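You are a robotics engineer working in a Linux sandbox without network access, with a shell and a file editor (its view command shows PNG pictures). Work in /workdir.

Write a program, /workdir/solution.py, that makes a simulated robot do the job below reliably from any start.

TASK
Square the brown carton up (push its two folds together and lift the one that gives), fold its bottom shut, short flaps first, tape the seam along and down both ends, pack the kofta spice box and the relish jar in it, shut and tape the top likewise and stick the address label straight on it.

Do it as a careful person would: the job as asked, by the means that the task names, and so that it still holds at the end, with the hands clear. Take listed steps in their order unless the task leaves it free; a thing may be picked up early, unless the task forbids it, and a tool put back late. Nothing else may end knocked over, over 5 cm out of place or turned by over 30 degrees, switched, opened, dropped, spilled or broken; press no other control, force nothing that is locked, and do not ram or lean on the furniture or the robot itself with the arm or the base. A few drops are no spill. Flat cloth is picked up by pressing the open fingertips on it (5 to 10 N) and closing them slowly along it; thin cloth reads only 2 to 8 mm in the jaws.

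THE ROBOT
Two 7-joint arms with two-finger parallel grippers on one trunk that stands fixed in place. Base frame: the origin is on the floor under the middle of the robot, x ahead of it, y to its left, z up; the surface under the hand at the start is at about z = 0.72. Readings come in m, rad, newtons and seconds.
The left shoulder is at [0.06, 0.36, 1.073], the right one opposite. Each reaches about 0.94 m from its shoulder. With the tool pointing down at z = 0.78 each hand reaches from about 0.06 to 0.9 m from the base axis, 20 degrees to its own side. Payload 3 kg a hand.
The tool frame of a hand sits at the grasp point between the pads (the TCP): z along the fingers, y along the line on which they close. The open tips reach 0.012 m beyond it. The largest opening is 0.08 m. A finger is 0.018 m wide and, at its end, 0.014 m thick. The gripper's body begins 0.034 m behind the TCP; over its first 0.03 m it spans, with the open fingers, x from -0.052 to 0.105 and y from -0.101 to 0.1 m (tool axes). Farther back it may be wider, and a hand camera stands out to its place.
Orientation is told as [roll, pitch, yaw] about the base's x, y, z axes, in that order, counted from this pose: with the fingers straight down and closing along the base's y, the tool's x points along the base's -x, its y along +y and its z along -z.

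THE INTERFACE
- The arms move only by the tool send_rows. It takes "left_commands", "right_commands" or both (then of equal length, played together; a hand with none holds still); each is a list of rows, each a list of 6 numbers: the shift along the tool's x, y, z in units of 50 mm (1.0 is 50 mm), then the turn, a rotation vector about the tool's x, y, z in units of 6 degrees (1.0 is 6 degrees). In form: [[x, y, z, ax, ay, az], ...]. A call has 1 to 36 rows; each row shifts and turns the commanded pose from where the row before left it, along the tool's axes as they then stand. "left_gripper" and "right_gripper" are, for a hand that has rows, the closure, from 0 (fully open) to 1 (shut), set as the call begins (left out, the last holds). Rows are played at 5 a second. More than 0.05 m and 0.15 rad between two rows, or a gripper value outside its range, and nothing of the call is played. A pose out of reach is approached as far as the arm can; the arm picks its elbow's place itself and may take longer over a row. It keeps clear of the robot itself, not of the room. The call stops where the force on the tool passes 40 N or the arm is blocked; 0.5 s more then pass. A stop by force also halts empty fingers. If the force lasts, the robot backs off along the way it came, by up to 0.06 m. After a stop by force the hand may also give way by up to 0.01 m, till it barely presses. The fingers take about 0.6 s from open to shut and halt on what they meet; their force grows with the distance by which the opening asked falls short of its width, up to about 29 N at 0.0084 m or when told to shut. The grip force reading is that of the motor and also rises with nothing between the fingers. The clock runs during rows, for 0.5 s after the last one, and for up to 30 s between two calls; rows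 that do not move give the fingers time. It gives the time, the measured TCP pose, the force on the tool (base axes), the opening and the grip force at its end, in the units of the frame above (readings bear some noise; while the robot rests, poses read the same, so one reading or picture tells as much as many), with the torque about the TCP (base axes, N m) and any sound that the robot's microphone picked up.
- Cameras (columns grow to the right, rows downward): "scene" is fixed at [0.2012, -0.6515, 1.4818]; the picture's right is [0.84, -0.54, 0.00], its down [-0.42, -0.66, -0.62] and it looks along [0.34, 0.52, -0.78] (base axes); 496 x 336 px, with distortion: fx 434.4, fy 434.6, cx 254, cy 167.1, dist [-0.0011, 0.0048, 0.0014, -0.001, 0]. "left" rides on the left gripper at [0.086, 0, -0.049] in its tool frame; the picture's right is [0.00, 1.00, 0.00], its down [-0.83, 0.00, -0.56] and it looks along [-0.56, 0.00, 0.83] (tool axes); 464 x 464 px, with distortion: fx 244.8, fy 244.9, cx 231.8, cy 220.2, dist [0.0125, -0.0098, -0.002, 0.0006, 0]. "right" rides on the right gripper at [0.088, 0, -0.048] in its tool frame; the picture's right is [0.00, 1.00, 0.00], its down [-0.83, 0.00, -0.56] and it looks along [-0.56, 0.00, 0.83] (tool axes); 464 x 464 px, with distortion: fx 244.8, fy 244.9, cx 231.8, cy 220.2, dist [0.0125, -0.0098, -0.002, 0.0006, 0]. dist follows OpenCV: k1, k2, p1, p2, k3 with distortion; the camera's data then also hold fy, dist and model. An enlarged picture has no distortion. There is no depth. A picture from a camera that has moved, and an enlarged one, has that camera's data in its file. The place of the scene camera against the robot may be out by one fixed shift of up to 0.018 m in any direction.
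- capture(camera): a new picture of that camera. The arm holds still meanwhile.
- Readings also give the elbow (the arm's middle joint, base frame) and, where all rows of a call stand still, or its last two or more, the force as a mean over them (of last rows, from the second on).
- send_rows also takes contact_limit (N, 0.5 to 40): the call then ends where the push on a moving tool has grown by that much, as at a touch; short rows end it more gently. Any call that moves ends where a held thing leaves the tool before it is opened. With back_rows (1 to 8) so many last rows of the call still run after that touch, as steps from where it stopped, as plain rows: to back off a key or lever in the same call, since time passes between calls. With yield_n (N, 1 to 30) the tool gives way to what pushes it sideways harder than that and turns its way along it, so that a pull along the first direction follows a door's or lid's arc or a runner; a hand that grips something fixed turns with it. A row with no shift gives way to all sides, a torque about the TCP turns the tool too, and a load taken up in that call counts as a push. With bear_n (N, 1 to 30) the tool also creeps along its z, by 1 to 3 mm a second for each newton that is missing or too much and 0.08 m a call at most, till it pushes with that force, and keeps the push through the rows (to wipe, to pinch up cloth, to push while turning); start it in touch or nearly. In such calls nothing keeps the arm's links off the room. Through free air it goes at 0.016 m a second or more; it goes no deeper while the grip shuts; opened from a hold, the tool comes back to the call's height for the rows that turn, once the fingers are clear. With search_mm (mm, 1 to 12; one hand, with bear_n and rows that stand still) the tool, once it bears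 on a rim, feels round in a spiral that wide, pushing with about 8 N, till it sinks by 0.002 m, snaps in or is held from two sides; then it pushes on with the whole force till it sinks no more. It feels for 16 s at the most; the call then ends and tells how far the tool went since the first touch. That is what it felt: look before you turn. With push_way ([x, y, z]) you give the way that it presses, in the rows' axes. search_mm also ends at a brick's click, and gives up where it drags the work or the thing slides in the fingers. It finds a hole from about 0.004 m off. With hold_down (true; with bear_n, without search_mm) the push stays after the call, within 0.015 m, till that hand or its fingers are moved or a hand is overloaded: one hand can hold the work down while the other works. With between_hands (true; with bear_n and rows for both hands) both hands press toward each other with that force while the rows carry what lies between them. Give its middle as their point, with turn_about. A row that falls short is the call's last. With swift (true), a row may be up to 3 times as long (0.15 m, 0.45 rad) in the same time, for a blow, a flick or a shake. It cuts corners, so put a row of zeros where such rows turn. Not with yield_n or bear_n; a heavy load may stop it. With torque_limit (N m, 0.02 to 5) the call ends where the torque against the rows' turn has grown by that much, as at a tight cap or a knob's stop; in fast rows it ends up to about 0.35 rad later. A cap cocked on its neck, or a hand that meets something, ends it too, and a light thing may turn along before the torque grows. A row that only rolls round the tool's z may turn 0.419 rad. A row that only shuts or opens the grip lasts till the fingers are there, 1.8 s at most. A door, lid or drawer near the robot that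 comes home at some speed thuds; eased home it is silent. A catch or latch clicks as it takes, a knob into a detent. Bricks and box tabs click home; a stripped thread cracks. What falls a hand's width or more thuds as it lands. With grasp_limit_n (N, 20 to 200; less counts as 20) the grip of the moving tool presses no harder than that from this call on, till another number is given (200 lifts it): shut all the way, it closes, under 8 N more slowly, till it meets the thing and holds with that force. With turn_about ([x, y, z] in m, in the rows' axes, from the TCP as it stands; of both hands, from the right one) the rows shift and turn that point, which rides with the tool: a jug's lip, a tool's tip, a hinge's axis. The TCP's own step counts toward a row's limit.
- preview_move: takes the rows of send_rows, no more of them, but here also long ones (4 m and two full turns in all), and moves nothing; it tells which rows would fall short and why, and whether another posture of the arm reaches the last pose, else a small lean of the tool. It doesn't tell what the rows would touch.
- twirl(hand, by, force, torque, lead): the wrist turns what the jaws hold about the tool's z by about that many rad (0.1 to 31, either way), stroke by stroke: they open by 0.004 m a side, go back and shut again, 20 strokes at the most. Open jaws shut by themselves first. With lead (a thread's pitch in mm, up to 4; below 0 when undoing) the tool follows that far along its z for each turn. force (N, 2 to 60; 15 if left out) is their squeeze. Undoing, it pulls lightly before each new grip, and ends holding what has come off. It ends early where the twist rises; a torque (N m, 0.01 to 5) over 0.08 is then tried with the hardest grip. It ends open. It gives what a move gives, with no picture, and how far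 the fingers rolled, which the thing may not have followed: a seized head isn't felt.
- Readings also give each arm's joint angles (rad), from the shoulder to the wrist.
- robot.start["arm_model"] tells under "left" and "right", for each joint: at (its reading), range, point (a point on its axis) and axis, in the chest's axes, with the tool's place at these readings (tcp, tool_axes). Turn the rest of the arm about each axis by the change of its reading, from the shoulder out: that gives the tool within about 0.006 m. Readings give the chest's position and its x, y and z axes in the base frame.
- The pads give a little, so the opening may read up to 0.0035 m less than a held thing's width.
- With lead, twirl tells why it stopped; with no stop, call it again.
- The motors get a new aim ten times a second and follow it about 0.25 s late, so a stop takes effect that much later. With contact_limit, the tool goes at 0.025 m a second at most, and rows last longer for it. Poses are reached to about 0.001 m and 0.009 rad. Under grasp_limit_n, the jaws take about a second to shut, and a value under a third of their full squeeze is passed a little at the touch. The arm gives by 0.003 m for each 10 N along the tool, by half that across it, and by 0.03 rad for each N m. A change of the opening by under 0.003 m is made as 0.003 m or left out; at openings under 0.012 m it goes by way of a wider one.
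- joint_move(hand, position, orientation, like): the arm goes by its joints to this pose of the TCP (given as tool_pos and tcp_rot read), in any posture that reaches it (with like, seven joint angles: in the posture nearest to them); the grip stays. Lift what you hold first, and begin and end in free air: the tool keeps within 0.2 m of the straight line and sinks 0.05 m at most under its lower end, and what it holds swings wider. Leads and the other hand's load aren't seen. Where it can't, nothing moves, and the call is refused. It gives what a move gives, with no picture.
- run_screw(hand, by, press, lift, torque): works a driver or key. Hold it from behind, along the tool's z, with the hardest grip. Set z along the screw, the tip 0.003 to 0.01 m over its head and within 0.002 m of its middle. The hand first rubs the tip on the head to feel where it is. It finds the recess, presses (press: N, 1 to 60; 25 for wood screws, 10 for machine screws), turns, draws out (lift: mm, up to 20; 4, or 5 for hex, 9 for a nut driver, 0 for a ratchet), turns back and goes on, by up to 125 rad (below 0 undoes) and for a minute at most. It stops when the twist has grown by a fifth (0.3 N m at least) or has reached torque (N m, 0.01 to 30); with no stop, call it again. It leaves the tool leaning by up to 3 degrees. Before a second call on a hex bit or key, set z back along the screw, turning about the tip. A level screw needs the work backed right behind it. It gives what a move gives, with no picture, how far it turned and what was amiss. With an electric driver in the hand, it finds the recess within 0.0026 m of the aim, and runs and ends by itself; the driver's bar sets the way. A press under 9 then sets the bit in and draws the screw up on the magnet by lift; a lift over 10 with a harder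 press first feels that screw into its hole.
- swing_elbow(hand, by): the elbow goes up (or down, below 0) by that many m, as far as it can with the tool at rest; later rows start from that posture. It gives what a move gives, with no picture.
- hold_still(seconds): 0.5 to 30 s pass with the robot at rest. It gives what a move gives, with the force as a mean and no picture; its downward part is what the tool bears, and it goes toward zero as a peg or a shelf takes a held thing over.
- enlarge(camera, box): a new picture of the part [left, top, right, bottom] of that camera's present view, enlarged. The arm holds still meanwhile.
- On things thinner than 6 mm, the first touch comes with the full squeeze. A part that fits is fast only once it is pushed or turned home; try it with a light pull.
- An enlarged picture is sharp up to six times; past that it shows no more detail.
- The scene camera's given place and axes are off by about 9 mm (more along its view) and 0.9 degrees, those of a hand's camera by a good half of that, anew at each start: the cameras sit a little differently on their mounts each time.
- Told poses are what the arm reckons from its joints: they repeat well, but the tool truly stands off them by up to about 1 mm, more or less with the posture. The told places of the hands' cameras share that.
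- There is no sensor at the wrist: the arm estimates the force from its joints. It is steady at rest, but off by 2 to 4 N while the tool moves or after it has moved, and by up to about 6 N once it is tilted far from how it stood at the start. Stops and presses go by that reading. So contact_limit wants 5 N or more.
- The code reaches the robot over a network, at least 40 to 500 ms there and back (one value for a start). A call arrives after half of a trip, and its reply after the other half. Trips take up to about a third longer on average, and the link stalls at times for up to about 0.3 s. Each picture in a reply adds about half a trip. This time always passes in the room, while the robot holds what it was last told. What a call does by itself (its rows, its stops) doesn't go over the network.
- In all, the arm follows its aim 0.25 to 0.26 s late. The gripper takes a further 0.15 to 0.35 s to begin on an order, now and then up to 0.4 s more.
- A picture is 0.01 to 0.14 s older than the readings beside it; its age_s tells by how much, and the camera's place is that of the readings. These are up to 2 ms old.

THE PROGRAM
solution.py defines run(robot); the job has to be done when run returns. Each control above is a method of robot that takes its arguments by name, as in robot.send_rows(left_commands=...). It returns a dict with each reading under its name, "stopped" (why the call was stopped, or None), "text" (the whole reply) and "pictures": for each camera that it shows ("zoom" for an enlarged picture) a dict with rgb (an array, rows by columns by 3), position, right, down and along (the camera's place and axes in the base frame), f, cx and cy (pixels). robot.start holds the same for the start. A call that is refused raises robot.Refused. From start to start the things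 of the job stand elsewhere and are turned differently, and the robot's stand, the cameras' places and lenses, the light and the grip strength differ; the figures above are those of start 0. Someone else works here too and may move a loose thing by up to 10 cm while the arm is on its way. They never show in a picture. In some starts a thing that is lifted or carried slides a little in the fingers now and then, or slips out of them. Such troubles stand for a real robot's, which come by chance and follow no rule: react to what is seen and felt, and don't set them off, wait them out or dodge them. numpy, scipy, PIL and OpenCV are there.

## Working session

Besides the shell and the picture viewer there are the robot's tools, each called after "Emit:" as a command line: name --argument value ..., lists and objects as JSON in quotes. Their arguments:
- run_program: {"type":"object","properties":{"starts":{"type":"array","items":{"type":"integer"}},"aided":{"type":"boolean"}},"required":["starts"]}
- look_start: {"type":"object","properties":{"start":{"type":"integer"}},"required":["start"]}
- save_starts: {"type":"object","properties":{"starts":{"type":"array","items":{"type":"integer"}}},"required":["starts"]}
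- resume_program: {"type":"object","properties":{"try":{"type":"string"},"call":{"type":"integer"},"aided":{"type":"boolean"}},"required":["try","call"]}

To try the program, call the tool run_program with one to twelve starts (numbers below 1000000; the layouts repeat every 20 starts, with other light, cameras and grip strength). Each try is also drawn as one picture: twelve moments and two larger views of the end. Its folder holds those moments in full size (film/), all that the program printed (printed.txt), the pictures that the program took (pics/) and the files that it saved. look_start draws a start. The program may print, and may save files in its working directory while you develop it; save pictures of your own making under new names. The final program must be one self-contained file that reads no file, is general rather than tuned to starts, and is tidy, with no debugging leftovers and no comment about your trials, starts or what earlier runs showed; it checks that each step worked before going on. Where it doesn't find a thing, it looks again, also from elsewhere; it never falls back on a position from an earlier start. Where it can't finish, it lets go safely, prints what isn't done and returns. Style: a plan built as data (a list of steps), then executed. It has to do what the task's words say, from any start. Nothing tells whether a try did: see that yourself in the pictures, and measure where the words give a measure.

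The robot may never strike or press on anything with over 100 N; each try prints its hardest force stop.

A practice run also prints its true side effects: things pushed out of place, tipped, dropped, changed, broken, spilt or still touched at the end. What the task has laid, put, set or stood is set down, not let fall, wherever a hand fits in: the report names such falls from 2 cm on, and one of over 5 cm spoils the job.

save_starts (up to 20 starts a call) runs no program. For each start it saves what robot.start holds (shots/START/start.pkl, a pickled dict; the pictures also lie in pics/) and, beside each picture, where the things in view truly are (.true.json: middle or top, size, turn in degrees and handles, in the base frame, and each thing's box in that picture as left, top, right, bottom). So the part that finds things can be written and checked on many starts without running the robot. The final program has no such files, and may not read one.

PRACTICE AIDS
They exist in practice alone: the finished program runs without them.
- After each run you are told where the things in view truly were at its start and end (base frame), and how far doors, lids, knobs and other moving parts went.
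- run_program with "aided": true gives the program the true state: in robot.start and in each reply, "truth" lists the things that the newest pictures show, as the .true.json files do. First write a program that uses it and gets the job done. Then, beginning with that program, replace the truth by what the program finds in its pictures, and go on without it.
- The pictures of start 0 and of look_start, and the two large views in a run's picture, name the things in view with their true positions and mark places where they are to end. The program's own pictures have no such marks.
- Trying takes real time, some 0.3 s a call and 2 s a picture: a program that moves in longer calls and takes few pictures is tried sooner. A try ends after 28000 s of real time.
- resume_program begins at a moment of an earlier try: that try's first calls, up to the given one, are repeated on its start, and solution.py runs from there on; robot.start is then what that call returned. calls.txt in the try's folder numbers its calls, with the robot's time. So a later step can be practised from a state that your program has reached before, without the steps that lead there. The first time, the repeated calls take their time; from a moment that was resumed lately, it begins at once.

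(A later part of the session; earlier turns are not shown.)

```bash
cd /workdir/dev; ls; cat extra.py; grep -n "def " src/m_close* | head -80
```

```text
base.py
build.py
c2.py
cast.py
coll.py
dry.py
e1.py
e10.py
e11.py
e12.py
e13.py
e14.py
e15.py
e16.py
e17.py
e18.py
e19.py
e2.py
e20.py
e21.py
e22.py
e23.py
e24.py
e25.py
e26.py
e27.py
e28.py
e29.py
e3.py
e30.py
e31.py
e32.py
e33.py
e34.py
e35.py
e36.py
e37.py
e38.py
e39.py
e4.py
e40.py
e41.py
e42.py
e43.py
e44.py
e45.py
e46.py
e5.py
e6.py
e7.py
e8.py
e9.py
ed.py
ext.py
extra.py
final_103.txt
final_110.txt
final_119.txt
final_123.txt
k1.py
k10.py
k11.py
k12.py
k13.py
k14.py
k2.py
k20.py
k3.py
k4.py
k5.py
k6.py
k7.py
k8.py
k9.py
kin.py
lay.py
lays.py
leaf.py
lg.sh
lib.py
mkx.sh
mont.py
o2.py
ortho.py
sm.py
spots.pkl
src
sub.py
t1.py
t2.py
t_ev.py
t_ev2.py
t_ev3.py
t_ev4.py
t_flap.py
t_grey.py
t_gun.py
t_h.py
t_h2.py
t_h3.py
t_j5.py
t_jar.py
t_over.py
t_peel.py
t_spots.py
t_spots2.py
t_sq.py
t_stand.py
t_tape.py
t_tape2.py
t_true.py
t_white.py
tail.py
v1.py
v2.py
v3.py
v4.py
v5.py
v6.py
v7.py
v8.py
v9.py
x1.py
x_head.py
def _overturn(job):
    arms,home=job.arms,job.places['gun']; job.gun_home=home
    arms.fly_both([PARK[h] for h in HANDS])
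    home=job.seek('gun',[job.look('right')],near=home)
    grasp=Pose(home.at(-.13,-.0172,GUN_Z-.003),hand_axes(-home.along))
    arms.fly('right',grasp.at_height(1.03),grasp.raised(.06),grip=.3); arms.go('right',grasp,rest=1); arms.go('right',grip=1,rest=4)
    def snap():
        for c in ('scene','right'):
            p=arms.robot.capture(camera=c)['pictures'][c]; cv2.imwrite(f"snap{_st['calls']}.png",p['rgb'][...,::-1])
        log('GUN',TRUTH.get('red tape gun'))
    def arc(place,y,cam,a): return Pose(place.at(.153-.283*cos(a),y,GUN_Z-.003+.283*sin(a)),hand_axes(cam,-place.along,np.interp(a,(30,65),(0,45))))
    arms.go('right',*[arc(home,-.0172,-home.along,a) for a in np.linspace(0,65,7)],arc(home,-.0172,-home.along,65).raised(.06),step=.02,rest=2); snap()
    goal=home._replace(yaw=-75).shifted(.07,.06)
    try:
        arms.fly('right',arc(goal,.0172,goal.along,65).raised(.06),step=.02,spin=5,rest=2); snap()
        arms.go('right',*[arc(goal,.0172,goal.along,a) for a in np.linspace(65,0,13)],step=.015,rest=2); snap()
    except Trouble as e: raise KeyError(str(e))
    arms.go('right',grip=.3,rest=4); arms.rise('right')
    for yaw in (0,90):
        job.look_from('right',viewpoint(goal.at(z=1.1)-heading(yaw)*.05,goal.at(),yaw))
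    snap(); log('GOAL',goal)
    raise KeyError('stop')
PLAN[9]=PLAN[9]._replace(action=_overturn); FULL=list(PLAN)
4:def fold_by_edge(job, hand, flap):
8:    def on_edge(angle, push=0.0015):
18:def fold_long_flaps(job):
38:def hold_seam(job, along):
45:def way_to_give(job):
51:def lay_gun_back(job, spare=0.0):
62:def drag_gun(job, name, home):
77:def turn_gun_back(job, home):
91:def retrieve_gun(job):
106:def tape_seam(job):
112:    def roll(*ways, **options):
160:def splay_long_flaps(job):
165:    def inside(angle, gap=0.0):
176:def fold_short_flap(job, hand, which):
181:    def folding(angle, push=0.0015):
194:def raise_long_flaps(job):
199:    def outside(angle, gap=0.0):
```

```bash
cd /workdir/dev; cat src/m_close*
```

```text
# ---------------------------------------------------------------- steps: flaps and tape

def fold_by_edge(job, hand, flap):
    """Takes a long flap by its edge and folds it flat; the push is mostly downward, so the carton stays put."""
    arms, start = job.arms, min(flap.angle, 55)

    def on_edge(angle, push=0.0015):
        return flap.on_edge(angle, hand_axes(flap.out, lean=np.interp(angle, (-20, 0, 60), (33, 25, 35))), push)

    arms.fly(hand, on_edge(start, -0.008).raised(0.05), on_edge(start, -0.008), grip=1, step=0.03, rest=1)
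    arms.go(hand, on_edge(start), step=0.005, rest=2)
    arms.go(hand, *map(on_edge, np.arange(start + 3, 60, 3)), step=0.005)
    arms.go(hand, *[flap.on_face(angle, radius, hand_axes(flap.out, lean=38))
                    for angle, radius in ((65, 0.062), (75, 0.05), (85, 0.045), (92, 0.042))], step=0.006, rest=2)


def fold_long_flaps(job):
    """The left hand holds the short flaps down while the right folds one long flap; then it folds the other."""
    arms, carton = job.arms, job.carton
    left, right = job.flap(LEFT_SIDE), job.flap(RIGHT_SIDE)
    holding = tip_at(carton.at(0, 0.03, job.rim - 0.008), hand_axes(carton.across, lean=12))
    waiting = Pose(right.hinge + right.out * 0.08 + Z * 0.17, hand_axes(right.out, lean=25))
    arms.fly_both([holding.raised(0.14), waiting], grips=(0, 1))
    if left.angle < 25:
        arms.go("left", holding.raised(0.06), step=0.03)
        arms.go("left", holding, step=0.006, rest=2)
        fold_by_edge(job, "right", right)
        arms.go("left", holding.raised(0.04), holding.raised(0.13), step=0.02)
        fold_by_edge(job, "left", left)
    else:
        fold_by_edge(job, "left", left)
        fold_by_edge(job, "right", right)
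    arms.go_both([arms.aim[hand].moved(Z * 0.09 + flap.out * 0.02) for hand, flap in zip(HANDS, (left, right))], step=0.015)
    job.measure_standing((45, 85, 45, 85))


def hold_seam(job, along):
    """The left fingers, one on each long flap, press them flat."""
    pose = astride_seam(job.carton, job.rim, along)
    job.arms.fly("left", pose.moved(Z * 0.11 + job.carton.across * 0.03), pose.raised(0.055), grip=0)
    job.arms.go("left", pose, step=0.006, rest=1)


def way_to_give(job):
    """How far to the right of its home the gun is to lie, so that the hands can turn the carton over."""
    room = job.carton.at(z=0) + working_room(job.carton.yaw)
    return max(GUN_ASIDE, key=lambda way: min(clearance(room, blocks_of("gun", job.rightward(job.gun_home, way))), 0.025))


def lay_gun_back(job, spare=0.0):
    """Takes the gun off the carton sideways and carries it back, low over the table but for the height to spare."""
    arms, (_, _, rest) = job.arms, job.held
    start, carton = arms.aim["right"].raised(spare), job.carton
    along, across, _ = (start.p - carton.at()) @ carton.axes
    way_out = max(0, 0.15 + across)
    beside = start.moved(-carton.across * way_out - carton.along * np.clip(along, 0, way_out))
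    arms.go("right", start, beside, *[pose.raised(spare) for pose in skimming(beside, rest)], step=0.035, spin=6)
    set_down(job, rest)


def drag_gun(job, name, home):
    """Drags the gun home under the fingertips, at first along the leaflet."""
    arms, sideways = job.arms, job.places["leaflet"].across
    hub, goal = (place.at(GUN_ROLL[0], 0, GUN_Z + ROLL_HALF) for place in (job.places[name], home))
    touch, margin = best_grasp(job, name, "right", [tip_at(hub, hand_axes(heading(yaw))) for yaw in range(0, 360, 15)])
    require(margin > -0.008, "the right hand can't get at the gun")
    arms.fly("right", touch.at_height(1.03), touch.raised(0.035), grip=1)
    arms.go("right", touch.raised(-0.005), step=0.004, contact_limit=8)
    touch, way = arms.aim["right"], goal - hub
    del job.shapes[name]
    arms.go("right", touch.moved(sideways * (way @ sideways)), touch.moved(way), step=0.012, bear_n=12)
    arms.rise("right", rest=1)
    job.seek(name, [job.look("right")], near=home)


def turn_gun_back(job, home):
    """Lifts the overturned gun by its handle's end, lets it swing through in a light grip and lays it down the other way."""
    arms = job.arms
    take(job, OVERTURNED, "right", moving_grasps)
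    lifting, laying = ([upending(place, side, angle) for angle in np.linspace(0, 65, 9)]
                       for place, side in ((job.places[OVERTURNED], -1), (home, 1)))
    arms.go("right", *lifting, lifting[-1].raised(0.06), grip=0.76, step=0.02)
    arms.fly("right", laying[-1].raised(0.06), step=0.02, spin=5, rest=2)
    arms.go("right", *laying[::-1], step=0.015, rest=1)
    release(job)
    arms.rise("right", rest=1)
    job.seek("gun", [job.look("right")], near=home)


def retrieve_gun(job):
    """Finds the gun after a mishap; if it has fallen badly, brings it to where and how it can be taken."""
    home = job.gun_home or job.places["gun"]
    job.shapes.pop(OVERTURNED, None)
    try:
        place = job.seek("gun")
    except Trouble:
        job.seek(OVERTURNED)
        drag_gun(job, OVERTURNED, home)
        turn_gun_back(job, home)
    else:
        if best_grasp(job, "gun", "right", moving_grasps("gun", place))[1] < 0:
            drag_gun(job, "gun", home)


def tape_seam(job):
    """Runs the gun up the far end, along the seam and down the near end, cuts the tape and lays the gun back."""
    arms, carton = job.arms, job.carton
    aside = Pose(carton.at(0, 0.26, job.rim + 0.17), hand_axes(carton.across))
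    wall, top = END + ROLLER_RADIUS, CARD / 2 + ROLLER_RADIUS

    def roll(*ways, **options):
        arms.go("right", *[gun_on(carton, job.rim, *way) for way in ways], **options)

    if "gun" not in job.shapes:
        retrieve_gun(job)
    arms.fly_both([astride_seam(carton, job.rim, -0.09).moved(Z * 0.17 + carton.across * 0.06), PARK["right"]], grips=(0, None))
    grasp = take(job, "gun", "right", moving_grasps)
    job.gun_home = job.gun_home or job.rightward(job.places["gun"], -job.gun_aside)
    job.gun_aside = way_to_give(job) if job.rim == RIM_INVERTED else 0.0
    resting = job.rightward(job.gun_home, job.gun_aside)
    job.held = ("gun", "right", moving_grasps("gun", resting)[0])
    handle = handle_in(job.look("right"))
    above = gun_on(carton, job.rim, wall + 0.015, 0.04, 84)
    beside = above.moved(-(carton.across + carton.along) * 0.16)
    arms.go("right", grasp.raised(0.003), *skimming(grasp, beside), step=0.035, spin=6)
    hold_seam(job, -0.09)
    for pose in (beside, above):
        arms.go("right", pose, step=0.035, rest=1)
        require(not has_slid(handle, handle_in(job.look("right"))), "the gun has slid in the fingers")
    arms.lift_elbow("right", 0.1)

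    roll((wall + 0.012, -0.06, 84), step=0.02)
    roll((wall - 0.009, -0.06, 84), (wall - 0.011, -0.04, 78), (wall - 0.013, -0.02, 74), (wall - 0.014, -0.005, 74),
         step=0.004, rest=1)
    roll((wall + 0.004, 0, 76), (wall, 0.021, 82), (0.102, 0.021, 85), step=0.005)
    roll((0.102, top - 0.002, 85), (0.082, top - 0.003, 85), step=0.003, rest=1)
    arms.go("left", arms.aim["left"].raised(0.08))
    arms.fly("left", aside)
    roll((0.078, top - 0.004, 60), (0.07, top - 0.005, 50), step=0.005, spin=4)
    roll((0, top - 0.005, 50), (-0.085, top - 0.005, 42), step=0.008)
    hold_seam(job, 0.05)
    roll((-0.11, top - 0.004, 40), (-0.124, top - 0.003, 40), (-0.132, 0.003, 40), (-0.132, -0.008, 40), step=0.004)
    roll((0.006 - wall, -0.006, 38), (0.011 - wall, -0.03, 35), (0.016 - wall, -0.058, 33), step=0.005)
    arms.heard = ""
    roll((0.008 - wall, -0.058, 46), (0.001 - wall, -0.058, 57), spin=3, rest=2)
    roll((-wall - 0.02, -0.058, 50), step=0.015)
    if "snap" not in arms.heard:
        roll((-wall - 0.02, 0.05, 50), step=0.015)
    arms.go("left", arms.aim["left"].raised(0.12), step=0.03)
    lay_gun_back(job)
    job.note("gun", resting)
    job.gun_home = None
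    views = job.watch(carton.at(z=job.rim), (carton.yaw + 28, carton.yaw - 140))
    job.measure_standing(SHUT, views=views)
    require(tape_shows(views, job.carton, job.rim), "the tape doesn't lie as it should")
    job.seen_done.add(job.rim)


def splay_long_flaps(job):
    """Bends the long flaps outward, to make way for the hand that packs."""
    arms = job.arms
    flaps = job.flap(LEFT_SIDE), job.flap(RIGHT_SIDE)

    def inside(angle, gap=0.0):
        return [flap.on_face(angle, 0.062, hand_axes(flap.out, lean=15), -1, gap) for flap in flaps]

    start = max(flap.angle for flap in flaps)
    arms.fly_both([pose.raised(0.06) for pose in inside(start, 0.012)], grips=(1, 1), rest=2)
    arms.go_both(inside(start, 0.012), step=0.03)
    arms.go_both(*map(inside, np.linspace(start, -100, 11)), step=0.008, rest=1)
    arms.go_both(*map(inside, (-80, -60, -40)), step=0.025)
    job.inside = interior(job.measure_standing((-50, 0, -50, 0)), job.carton)


def fold_short_flap(job, hand, which):
    """One hand folds a short top flap in, past level, so that it springs back no farther than half way."""
    arms, flap = job.arms, job.flap(which)
    camera_way, start = job.carton.across * (1 if hand == "left" else -1), flap.angle

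    def folding(angle, push=0.0015):
        R = turn(np.cross(Z, camera_way), -8) @ hand_axes(camera_way, flap.out, np.clip(90 - angle, 0, 25))
        radius = np.interp(angle, (105, 120), (0.062, 0.052))
        return flap.on_edge(angle, R, push) if angle < 66 else flap.on_face(angle, radius, R)

    arms.fly_both([folding(start, -0.008).raised(0.07) if each == hand else PARK[each] for each in HANDS], grips=(1, 1))
    arms.go(hand, folding(start, -0.008), step=0.03, rest=1)
    arms.go(hand, folding(start), step=0.005, rest=2)
    arms.go(hand, *map(folding, np.linspace(start, 120, 40)), step=0.006, rest=2)
    arms.go(hand, *map(folding, (100, 80)), folding(50, -0.01), folding(50, -0.01).raised(0.08), step=0.02)
    job.measure_standing(np.where(np.arange(4) == which, 62, job.flaps))


def raise_long_flaps(job):
    """Both hands stand the splayed long flaps up again."""
    arms = job.arms
    flaps = job.flap(LEFT_SIDE), job.flap(RIGHT_SIDE)

    def outside(angle, gap=0.0):
        return [flap.beside_edge(angle, gap) for flap in flaps]

    start = min(flap.angle for flap in flaps)
    arms.fly_both([pose.raised(0.1) for pose in outside(start, 0.016)], outside(start, 0.016), grips=(1, 1))
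    arms.go_both(*map(outside, np.linspace(start, 5, 12)), step=0.007, rest=2)
    arms.go_both(outside(-20), outside(-40), step=0.02)
    job.measure_standing((-16, 62, -16, 62))
```

```bash
cd /workdir/dev; cat src/j_room*; cat src/y_plan*; cat build.py; cat tail.py
```

```text
# ---------------------------------------------------------------- steps: making room

def choose_spots(job):
    """Picks the places where the carton is squared, stood up and worked on: in reach and clear of what must stay."""
    fixed = job.blocks_besides("carton", "jar", "box")
    lasting = job.blocks_besides("carton", "jar", "box", "gun") + blocks_of("gun", job.rightward(job.places["gun"], max(GUN_ASIDE)))
    flat, sweep, sheet = job.carton, squaring_room(), sheet_room(Place(0, 0))

    def way_room(place):
        return clearance(placed(sheet, place), fixed)

    def for_squaring(place):
        left, right = zip(*[squaring(drifted(place, angle), angle, 0) for angle in (2, 90, 137)])
        pinches = down_to_roof(place.shifted(DRIFT), 88)
        pinches += lifted_by_roof(pinches[-1], place)
        reach = min(reach_margin("left", [*left[:2], *pinches]), reach_margin("right", right) - 0.018)
        support = job.table_margin(np.array([place.at(along, -HEIGHT / 2) for along in (-0.12, 0.27)])) - 0.02
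        way = max(map(way_room, corners_between(flat, place))) + 0.008
        effort = 0.03 * place.distance(flat) + 0.0003 * abs(place.yaw - flat.yaw)
        return min(clearance(placed(sweep, place), fixed), reach, support, way, 0.015) - effort

    def for_standing(place):
        reach = reach_margin("left", [stood_down(place).raised(0.05), astride_corners(place, 70, 0.025)[0]])
        support = job.table_margin(place.at()) - 0.14
        return min(clearance(placed(stand, place), fixed), reach, support, 0.025) - 0.02 * place.distance(work)

    def for_working(place):
        reach = min(reach_margin("right", taping_extremes(place, RIM_INVERTED) + taping_extremes(place, RIM_UPRIGHT)),
                    reach_margin("left", [astride_seam(place, RIM_INVERTED, 0.05).raised(0.13)]))
        support = job.table_margin(place.at()) - 0.12
        room = clearance(place.at(z=0) + rooms[place.yaw], lasting)
        handle = np.linalg.norm((place.at(-0.332) - SHOULDER["right"])[:2]) - 0.11
        packing = 0.57 - np.linalg.norm((place.at() - SHOULDER["right"])[:2])
        return min(room, reach, support, handle, packing, 0.02) - 0.0004 * place.yaw - 0.02 * abs(place.y + 0.16)

    rooms, stand = {yaw: working_room(yaw) for yaw in (15, 20, 25, 30)}, standing_room()
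    work = max((Place(*p) for p in product(np.arange(0.45, 0.6, 0.01), np.arange(-0.25, -0.07, 0.015), rooms)), key=for_working)
    upend = max((Place(x, y, -90) for x, y in product(np.arange(0.44, 0.62, 0.02), np.arange(-0.24, 0, 0.02))), key=for_standing)
    shifts = product(np.arange(-8, 9) * 0.015, np.arange(-12, 4) * 0.015, (0, np.clip(-90 - flat.yaw, -12, 12)))
    square = max((flat.shifted(*shift) for shift in shifts), key=for_squaring)
    corner = max(corners_between(flat, square), key=way_room)
    job.spots = {"flat": flat, "corner": corner, "square": square, "stand": upend, "work": work}
    job.needed = underside(sheet_room(flat, corner), placed(sweep, square), placed(stand, upend), work.at(z=0) + rooms[work.yaw])


def grasp_margin(job, name, hand, pose, blocks):
    """The room and reach that a hand has to spare when it takes the thing in that pose."""
    reach = reach_margin(hand, [pose, pose.raised(0.2)])
    margin = reach if reach < -0.01 else min(reach, 0.025, clearance(hand_points([pose], OPENING[name]), blocks))
    return margin - 0.015 * sum(pose.unlikeness(other) < 0.2 for other in job.barred)


def best_grasp(job, name, hand, poses):
    """The easiest of the poses, and its margin."""
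    margins = [grasp_margin(job, name, hand, pose, job.blocks_besides(name)) for pose in poses]
    efforts = [0.00004 * abs(twist_and_lean(hand, pose)[0] - (60 if hand == "right" else -70))
               + 0.1 * np.linalg.norm(pose.p - job.places[name].at()) for pose in poses]
    best = np.argmax(np.subtract(margins, efforts))
    return poses[best], margins[best]


def open_carton(job):
    return standing_block(job.carton if job.rim == RIM_UPRIGHT else job.spots["work"], RIM_UPRIGHT, 50)


def handy(job, name, place):
    """The margin with which the right hand can take the thing from that place when the carton stands open."""
    blocks = job.blocks_besides(name, "box", "carton") + [open_carton(job)]
    poses = packing_grasps(name, place)[::2 if name == "jar" else 1]
    return max(grasp_margin(job, name, "right", pose, blocks) for pose in poses)


def take(job, name, hand, grasps):
    """Looks at the thing from just above and shuts the fingers on it. Returns the grasp."""
    arms = job.arms
    pose, margin = best_grasp(job, name, hand, grasps(name, job.places[name]))
    require(margin > -0.008, f"the {hand} hand can't get at the {name}")
    arms.rise(hand)
    arms.fly(hand, pose.at_height(1.03), pose.raised(0.14), grip=1 - OPENING[name] / 0.08, rest=1)
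    for height in (0.06, 0.0):
        job.confirm(name, hand)
        pose = min(grasps(name, job.places[name]), key=pose.unlikeness)
        if arms.go(hand, pose.raised(height), rest=1, **({} if height else {"contact_limit": 12})):
            job.barred.append(pose)
            raise Trouble(f"the hand met something on its way down to the {name}")
    job.held = (name, hand, pose)
    arms.go(hand, grip=1, rest=4)
    del job.shapes[name]
    require(abs(arms.width(hand) - THICKNESS[name]) < 0.007, f"the {name} is not properly between the fingers")
    return pose


def still_held(job):
    name, hand, _ = job.held
    return job.arms.width(hand) > max(THICKNESS[name] - 0.007, 0.0012)


def release(job):
    (name, hand, _), job.held = job.held, None
    job.arms.go(hand, grip=1 - OPENING[name] / 0.08, rest=4)


def set_down(job, pose):
    """Lowers what is held until it stands, and lets go."""
    arms, (name, hand, _) = job.arms, job.held
    job.held = (name, hand, pose)
    if arms.aim[hand].p[2] > pose.p[2] + 0.04:
        arms.go(hand, pose.raised(0.035), step=0.03)
    with suppress(Trouble):
        arms.go(hand, pose.raised(-0.002), step=0.003, contact_limit=8)
    release(job)


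def leeway(job, blocks):
    """How far the blocks keep from the room that the carton takes until it stands."""
    return 0.05 if job.rim else clearance(job.needed, blocks)


def relocate(job, name):
    """Moves the jar or the box out of the way, if possible to where the right hand gets at it."""
    arms, others = job.arms, job.blocks_besides(name)
    fellow = job.places["box" if name == "jar" else "jar"]

    def freedom(place):
        points = np.concatenate([block.points(0.03) for block in blocks_of(name, place)])
        return min(leeway(job, blocks_of(name, place)), clearance(points, others), job.table_margin(points) - 0.005,
                   place.distance(fellow) - 0.09, 0.025)

    def releases(spot):
        turns = [turn(Z, spot.yaw - start.yaw + yaw) for yaw in range(0, 360, 60 if name == "jar" else 180)]
        return [Pose(spot.at() + T @ (grasp.p - start.at()), T @ grasp.R) for T in turns]

    def worth(spot):
        room = max(grasp_margin(job, name, hand, pose, others + [open_carton(job)]) for pose in releases(spot))
        apart = min(spot.distance(fellow), 0.16)
        return 3 * min(room, 0.012) + np.clip(handy(job, name, spot), 0, 0.02) + 0.1 * apart - 0.02 * spot.distance(start)

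    yaws = (0,) if name == "jar" else (0, 45, 90, 135)
    spots = [Place(*p) for p in product(np.arange(0.34, 0.72, 0.03), np.arange(0.0, 0.46, 0.03), yaws)]
    spots = [spot for spot in spots if freedom(spot) > 0.02] or [max(spots, key=freedom)]
    hand = max(HANDS, key=lambda hand: min(best_grasp(job, name, hand, moving_grasps(name, job.places[name]))[1], 0.006))
    arms.rise()
    arms.fly_both([PARK["left"] if hand == "left" else ASIDE["left"], PARK["right"]])
    grasp = take(job, name, hand, moving_grasps)
    start = job.places[name]
    spot = max(spots, key=worth)
    pose, _ = best_grasp(job, name, hand, releases(spot))
    lift = 0.095 if clearance(hand_points(glide(hand, grasp, pose), 0.08) + Z * 0.04, job.shapes["carton"]) > 0.01 else 0.21
    arms.go(hand, grasp.raised(0.008), grasp.raised(0.024), grasp.raised(lift), step=0.03)
    arms.fly(hand, pose.raised(lift), step=0.035)
    job.places[name] = spot
    set_down(job, pose)
    arms.go(hand, pose.raised(0.14), rest=1)
    job.seek(name, [job.look(hand)], near=spot)
    arms.rise(hand)


def misplaced(job, name):
    """Whether the thing stands in the way, or where it can't be taken for packing."""
    return leeway(job, job.shapes[name]) < 0.012 or handy(job, name, job.places[name]) < 0.006


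def arrange(job, name):
    """Moves the thing if it is misplaced; before the box, the jar if that stands close to it."""
    if name == "box" and misplaced(job, "box") and job.places["jar"].distance(job.places["box"]) < 0.125:
        relocate(job, "jar")
    if misplaced(job, name):
        relocate(job, name)


def room_is_clear(job):
    planned = job.spots and min(job.carton.distance(job.spots[spot]) for spot in ("flat", "square")) < 0.03
    return job.shear > 6 or planned and min(leeway(job, job.shapes[name]) for name in ("jar", "box")) > 0.006


def clear_room(job):
    """Decides where the work is to be done, and puts the jar and the box aside where needed."""
    choose_spots(job)
    arrange(job, "jar")
    arrange(job, "box")
    job.arms.fly_both([PARK[hand] for hand in HANDS])

# ---------------------------------------------------------------- the plan

class Step(NamedTuple):
    name: str
    action: Callable
    done: Callable          # tells from the latest pictures whether the step has worked
    back: int = 0           # how many earlier steps are checked again before another try
    tries: int = 3


def seen(what):
    return lambda job: what in job.seen_done


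def at_spot(job, spot, shift, twist):
    return job.carton.distance(job.spots[spot]) < shift and abs(job.carton.yaw - job.spots[spot].yaw) < twist


def folded(flaps, least=-90, most=135):
    return lambda job: all(least < job.flaps[which] < most for which in flaps)


def ready_to_shut(job):
    return folded(LONG, -25)(job) and (folded(SHORT, 45)(job) or job.flaps[list(LONG)].max() > 25)


PLAN = [
    Step("look over the table", survey, seen("survey")),
    Step("make room", clear_room, room_is_clear, tries=6),
    Step("lay the flat carton clear", slide_flat, lambda job: job.shear > 6 or at_spot(job, "square", 0.008, 4), 1, 5),
    Step("square the carton up", square_up, lambda job: job.shear > 60, 2, 4),
    Step("stand it bottom up", stand_up, lambda job: job.rim, 1),
    Step("true its corners", true_up, lambda job: job.shear > 88.5, tries=6),
    Step("fold the bottom's short flaps", fold_short_flaps_together, folded(SHORT, 50), 1, 4),
    Step("turn it for taping", turn_to_work, lambda job: at_spot(job, "work", 0.015, 6) or folded(LONG, 20)(job)),
    Step("fold the bottom's long flaps", fold_long_flaps, folded(LONG, 25), 1),
    Step("tape the bottom", tape_seam, seen(RIM_INVERTED), tries=7),
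    Step("turn it upright", turn_over, lambda job: job.rim == RIM_UPRIGHT),
    Step("spread the top open", splay_long_flaps, folded(LONG, most=-42)),
    Step("pack the spice box", partial(pack, name="box", side=1), seen("box"), tries=5),
    Step("pack the relish jar", partial(pack, name="jar", side=-1), seen("jar"), tries=5),
    Step("fold the top's far short flap", partial(fold_short_flap, hand="right", which=FAR_END), folded([FAR_END], 50)),
    Step("fold the top's near short flap", partial(fold_short_flap, hand="left", which=NEAR_END), folded([NEAR_END], 50)),
    Step("raise the top's long flaps", raise_long_flaps, ready_to_shut, 5),
    Step("fold the top's long flaps", fold_long_flaps, folded(LONG, 25), 1),
    Step("tape the top", tape_seam, seen(RIM_UPRIGHT), tries=7),
    Step("make room for labelling", push_aside, lambda job: max(labelling_shift(job)) < 0.015),
    Step("peel the label off", peel_label, lambda job: job.label_in_hand, tries=4),
    Step("lay the label on the lid", lay_label, lambda job: not job.label_in_hand, tries=2),
    Step("press the label on", press_label, seen("label"), tries=2),
]


def put_back(job):
    """Sets down what is still held, where it was to go."""
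    arms, (name, hand, rest) = job.arms, job.held
    if not still_held(job):
        release(job)
    elif name == "gun" and np.linalg.norm(arms.aim[hand].p - rest.p) > 0.02:
        lay_gun_back(job, spare=0.09)
    else:
        if arms.aim[hand].p[2] > rest.p[2] + 0.05:
            arms.rise(hand, height=0.98)
            arms.fly(hand, rest.at_height(0.98), step=0.035, spin=6)
        set_down(job, rest)


def let_go(job):
    """Empties the hands, at worst right where they are, and takes them up."""
    arms = job.arms
    for _ in range(3):
        with suppress(Trouble):
            if job.held:
                put_back(job)
    if job.held:
        _, hand, rest = job.held
        with suppress(Trouble):
            arms.go(hand, arms.aim[hand].at_height(rest.p[2]), contact_limit=8)
        release(job)
    for hand in HANDS:
        with suppress(Trouble):
            arms.rise(hand)
    for hand in HANDS:
        with suppress(Trouble):
            if arms.aim[hand].p[2] < 1.0:                 # it couldn't go straight up
                arms.go(hand, arms.aim[hand].moved(heading(yaw_of(PARK[hand].p - arms.aim[hand].p)) * 0.05))
                arms.rise(hand)


def take_stock(job):
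    """Lets go, and looks where the carton is now, and the jar or the box if it has been in a hand."""
    let_go(job)
    if "survey" in job.seen_done:
        job.park()
        job.find_carton()
        for name in {"jar", "box"} - set(job.shapes) - job.seen_done:
            if job.inside is None or not now_inside(job, name):
                job.seek(name)


def perform(job, step):
    try:
        if max(map(job.arms.twist, HANDS)) > 25:
            job.park()
        step.action(job)
    except TROUBLES as trouble:
        print(f"Trouble on trying to {step.name}: {trouble}")
        try:
            take_stock(job)
        except TROUBLES:
            take_stock(job)


def run(robot):
    job, number, tried = Job(robot), 0, Counter()
    try:
        while number < len(PLAN):
            step = PLAN[number]
            if step.done(job):
                number += 1
                continue
            tried[number] += 1
            require(tried[number] <= step.tries, "it doesn't work")
            perform(job, step)
            if not step.done(job):
                number -= step.back
        print("The carton is packed, taped and labelled.")
    except TROUBLES as trouble:
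        let_go(job)
        print(f"Stopped, as {trouble}. Not done:", "; ".join(step.name for step in PLAN[number:]))
"""build.py final | build.py [upto] [try step]"""
import sys,glob,pickle,base64,numpy as np
src=''.join(open(f).read().rstrip('\n')+'\n\n' for f in sorted(glob.glob('/workdir/dev/src/[a-y]_*.py'))).rstrip('\n')+'\n'
a=sys.argv[1:]
if a[:1]!=['final']:
    upto=int(a[0]) if a else 99; first=0; state=''; call=0
    if len(a)>1:
        first=int(a[-1]); call,st=pickle.load(open(f'/workdir/runs/{a[1]}/state{a[2]}.pkl','rb')); state=base64.b64encode(pickle.dumps(st)).decode()
        print('resume',a[1],'call',call)
    m=pickle.load(open('/workdir/shots/1/start.pkl','rb'))['arm_model']
    jr={h:np.array(m[h]['range']).T.tolist() for h in ('left','right')}
    src+=f"\nUPTO={upto}; FIRST={first}; CALL0={call}; STATE={state!r}; SAVE_VIEWS=True; AIDED_LOOK=True; JOINT_RANGES={jr}\n"+open('/workdir/dev/tail.py').read()
    import os
    if os.path.exists('/workdir/dev/extra.py'): src+=open('/workdir/dev/extra.py').read()
compile(src,'solution.py','exec'); open('/workdir/solution.py','w').write(src); print(len(src.split('\n')),'lines')

# ======== development tail
import os, sys, pickle, time, base64, traceback
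np.set_printoptions(precision=4, suppress=True, linewidth=200)
TRUTH={}; _log=open('log.txt','w'); _st=dict(calls=CALL0,pic=0,job=None,step=0)
def log(*a): print(*a,file=_log,flush=True)
def _r(v,k=1,f='.0f'): return ' '.join('?' if x is None else format(x*k,f) for x in v)
def tcarton(full=False):
    T=TRUTH; c=T.get('brown carton')
    if not c: return ''
    f=lambda n: T.get('brown carton '+n,{}).get('now'); S=('left','right','front','back')
    w=f('left wall') or f('right wall')
    r=f"c {_r(c['centre'],1000)} y{c['yaw']:.0f} t{c['tilt']} w{_r([w])} b {_r([f(s+' bottom flap') for s in S])} t {_r([f(s+' top flap') for s in S])}".replace(' -0 ',' 0 ').replace(' -0 ',' 0 ').replace('b 90 90 90 90 ','')
    if r==_st.get('tc') and not full: return '='
    _st['tc']=r; return r
def _where():
    out=[]; f=sys._getframe(2)
    while f and f.f_code.co_name not in ('perform','_perform'):
        if f.f_code.co_name not in ('order','follow','go','go_both','fly','fly_both','picture','look','_look','look_from','<listcomp>','<dictcomp>') : out.append(f'{f.f_code.co_name}:{f.f_lineno}')
        f=f.f_back
    return '<'.join(out[:2])
def swivel(h,o):
    R_=Rotation.from_euler('xyz',o[h+'_tcp_rot']).as_matrix()@FINGERS_DOWN; a=unit(vec(*o[h+'_tool_pos'])-R_[:,2]*.21-SHOULDER[h]); side=unit(np.cross(Z,a)); up=np.cross(a,side); e=vec(*o[h+'_elbow'])-SHOULDER[h]
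    return np.degrees(np.arctan2(e@side*(1 if h=='left' else -1),e@up))
class Proxy:
    def __init__(s,robot): s._r=robot; s.start=robot.start; s.Refused=robot.Refused; s._note(robot.start)
    def _note(s,o):
        t=o.get('truth') or []
        for x in (t.get('things',[]) if isinstance(t,dict) else t): TRUTH[x['name']]=x
    def __getattr__(s,n):
        def call(**kw):
            o=getattr(s._r,n)(**kw); _st['calls']+=1; s._note(o); _st['last']=o
            if n not in ('capture','enlarge','preview_move'):
                m=f"{_st['calls']} {o['time']:.0f}s {_where()}"
                for h in HANDS:
                    if h+'_commands' in kw or kw.get('hand')==h:
                        q=vec(*o[h+'_joint angles']); lo,hi=JR[h]; g=np.minimum(q-lo,hi-q)
                        m+=f" |{h[0].upper()} {_r(o[h+'_tool_pos'],1000)} F {_r(o[h+'_wrist_force'])} w{o[h+'_width']*1000:.1f} e{swivel(h,o):.0f}"+(f" j{g.argmin()+1}:{g.min():.2f}" if g.min()<0.3 else '')+(f' tw{q[2]:.1f}' if abs(q[2])>.7 else '')
                m+=' | '+tcarton()+' '+' '.join(l for l in o['text'].split('\n') if l.startswith('heard') or 'out of reach' in l and n!='swing_elbow')+(' STOP '+o['stopped'][:90] if o['stopped'] else '')
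                J=_st['job']; H=J and J.held
                if H and H[0]!='carton':
                    g=TRUTH.get({'jar':'relish jar','box':'kofta spice box','gun':'red tape gun'}[H[0]]); h=H[1]
                    if g and g is not _st.get('lastg'):
                        _st['lastg']=g; R_=Rotation.from_euler('xyz',o[h+'_tcp_rot']).as_matrix()@FINGERS_DOWN; d=R_.T@(vec(*g['centre'])-o[h+'_tool_pos'])
                        if np.abs(d-_st.get('inhand',9)).max()>0.0025: m+=f" inhand {_r(d,1000)} t{g.get('tilt')}"; _st['inhand']=d
                for n_ in ('kofta spice box','relish jar','red tape gun','address label','label feeder','leaflet'):
                    g=TRUTH.get(n_)
                    if g:
                        k_=n_.split()[-1]; now=vec(*g['centre']); old=_st.get(k_)
                        if old is not None and np.linalg.norm(now-old)>0.004 and not (H and H[0]==k_): m+=f" *{k_} {_r(now,1000)} y{g['yaw']:.0f} t{g.get('tilt')}"
                        _st[k_]=now
                log(m)
            return o
        return call
_lo=vec(-2.86,-1.73,-2.86,0.105,-2.86,-0.576,-3.648); JR=JOINT_RANGES
_look0=Job.look; VIEWS=[]
def _look(job,hand):
    d_=job.arms.pose(hand).p-job.arms.aim[hand].p; a_=np.degrees(Rotation.from_matrix(job.arms.pose(hand).R.T@job.arms.aim[hand].R).magnitude())
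    if np.linalg.norm(d_)>.0018 or a_>.7: log(f'   drift {hand} {_r(d_,1000,".1f")} {a_:.2f}')
    v=_look0(job,hand); _st['pic']+=1; name=f"v{_st['calls']:03d}{hand[0]}"
    if SAVE_VIEWS:
        p=dict(_st['last']['pictures'][hand]); p['rgb']=cv2.imencode('.png',p['rgb'])[1]
        pickle.dump(dict(p=p,T=dict(TRUTH),mount=job.mounts[hand],grey=v.grey,free=np.packbits(v.free),pose={h:tuple(job.arms.pose(h)) for h in HANDS},where=_where()),open(name+'.pkl','wb'))
    log('   look',name,_where()); return v
Job.look=_look
_fit0=fit_outline
def fit_outline(*a,**k):
    v,f=_fit0(*a,**k); w=_where()
    if not w.startswith(('find','refined','<genexpr>')): log('   fit',w,np.round(v,4),f'{f:.2f}')
    return v,f
def _plain(x):
    if isinstance(x,Place): return ('Place',tuple(x))
    if isinstance(x,Pose): return ('Pose',tuple(x))
    if isinstance(x,Block): return ('Block',tuple(x))
    if isinstance(x,list): return [_plain(v) for v in x]
    if isinstance(x,tuple): return ('tuple',[_plain(v) for v in x])
    if isinstance(x,dict): return {k:_plain(v) for k,v in x.items()}
    return x
def _rich(x):
    if isinstance(x,tuple) and len(x)==2 and isinstance(x[0],str): return tuple(_rich(x[1])) if x[0]=='tuple' else {'Place':Place,'Pose':Pose,'Block':Block}[x[0]](*x[1])
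    if isinstance(x,list): return [_rich(v) for v in x]
    if isinstance(x,dict): return {k:_rich(v) for k,v in x.items()}
    return x
def true_place(name):
    n,d={'carton':('brown carton',0),'label':('address label',90),'jar':('relish jar',0),'box':('kofta spice box',0),'gun':('red tape gun',0),'leaflet':('leaflet',90)}.get(name,('',0))
    if n not in TRUTH: return None
    g=TRUTH[n]; p=Place(*g['centre'][:2],g['yaw']+d)
    if name=='carton' and g['centre'][2]>0.76:
        w=TRUTH.get(n+' left wall',TRUTH.get(n+' right wall',{})).get('now',90); s=1 if g['centre'][2]>0.81 else -1
        return p.shifted(0.075*cos(w),s*(0.0018+0.075*sin(w)))
    return p.shifted(-0.0965) if name=='leaflet' else p
def errs(job):
    s=''
    for name,p in job.places.items():
        t=true_place(name)
        if t is None: s+=f' {name}=({p.x:.3f},{p.y:.3f},{p.yaw:.0f})'; continue
        d=p.axes.T@(p.at()-t.at())*1000; s+=f' {name}=({p.x:.3f},{p.y:.3f},{p.yaw:.0f})[{d[0]:.0f},{d[1]:.0f}'+('' if name=='jar' else f',{wrap(p.yaw-t.yaw,180):.0f}')+']'
    return s
_perform0=perform
def _perform(job,step):
    k=FULL.index(step)
    _st['job']=job; t0=time.process_time(); log(f"== {k} {step.name} (call {_st['calls']})")
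    pickle.dump((_st['calls'],_plain(dict({a:b for a,b in job.__dict__.items() if a!='arms'},aim=job.arms.aim))),open(f'state{k}.pkl' if not os.path.exists(f'state{k}.pkl') else f'state{k}_{_st["calls"]}.pkl','wb'))
    if k>=UPTO: raise Trouble('end of the practice')
    def action(job):
        try: return step.action(job)
        except Exception as e:
            log('!! TROUBLE',repr(e)[:200],traceback.extract_tb(e.__traceback__)[-1].lineno)
            if not isinstance(e,Trouble): log(traceback.format_exc())
            raise
    try: _perform0(job,step._replace(action=action))
    finally:
        if AIDED_LOOK and TRUTH: job.arms.robot.capture(camera='scene')
        log(f'   cpu {time.process_time()-t0:.0f}s',errs(job),f'sh {job.shear:.0f} fl',_r(job.flaps),'|',tcarton(True)); pickle.dump(TRUTH,open(f'truth{k}.pkl','wb'))
perform=_perform; FULL=list(PLAN)
if STATE:
    _init0=Job.__init__
    def _init(job,robot):
        _init0(job,robot); st=_rich(pickle.loads(base64.b64decode(STATE))); job.arms.aim=st.pop('aim'); job.__dict__.update(st)
    Job.__init__=_init
    PLAN=[s_._replace(done=lambda job,d=s_.done: _st['job'] is None or d(job)) if k_<FIRST else s_ for k_,s_ in enumerate(PLAN)]; FULL=PLAN
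_run0=run; _print=print
def run(robot):
    globals()['print']=lambda *a,**k: _print(*a,**k) if k else _print(' '.join(map(str,a))[:110])
    try: _run0(Proxy(robot))
    except Exception as e: _print('CRASH',repr(e)[:150]); log(traceback.format_exc())
_grip0=handle_in
def handle_in(view):
    job=_st['job']
    if TRUTH: job.arms.robot.capture(camera='scene')
    g=TRUTH.get('red tape gun'); P=job.arms.pose('right'); r=_grip0(view)
    log('   handle',_r(r),'grip',job.arms.reply['right_finger_force'],*(('gun in hand',_r(P.R.T@(vec(*g['centre'])-P.p),1000,'.1f'),'tilt',g.get('tilt')) if g else ()))
    return r
_share0=View.share
def _share(*a):
    r=_share0(*a); log(f'   share {r:.2f}'); return r
View.share=_share
_tape0=tape_shows
def tape_shows(*a):
    r=_tape0(*a); log('   tape_shows',r); return r
_area0=changed_area
def changed_area(*a):
    r=_area0(*a); log(f'   changed area {r*1e4:.1f} cm2'); return r
```

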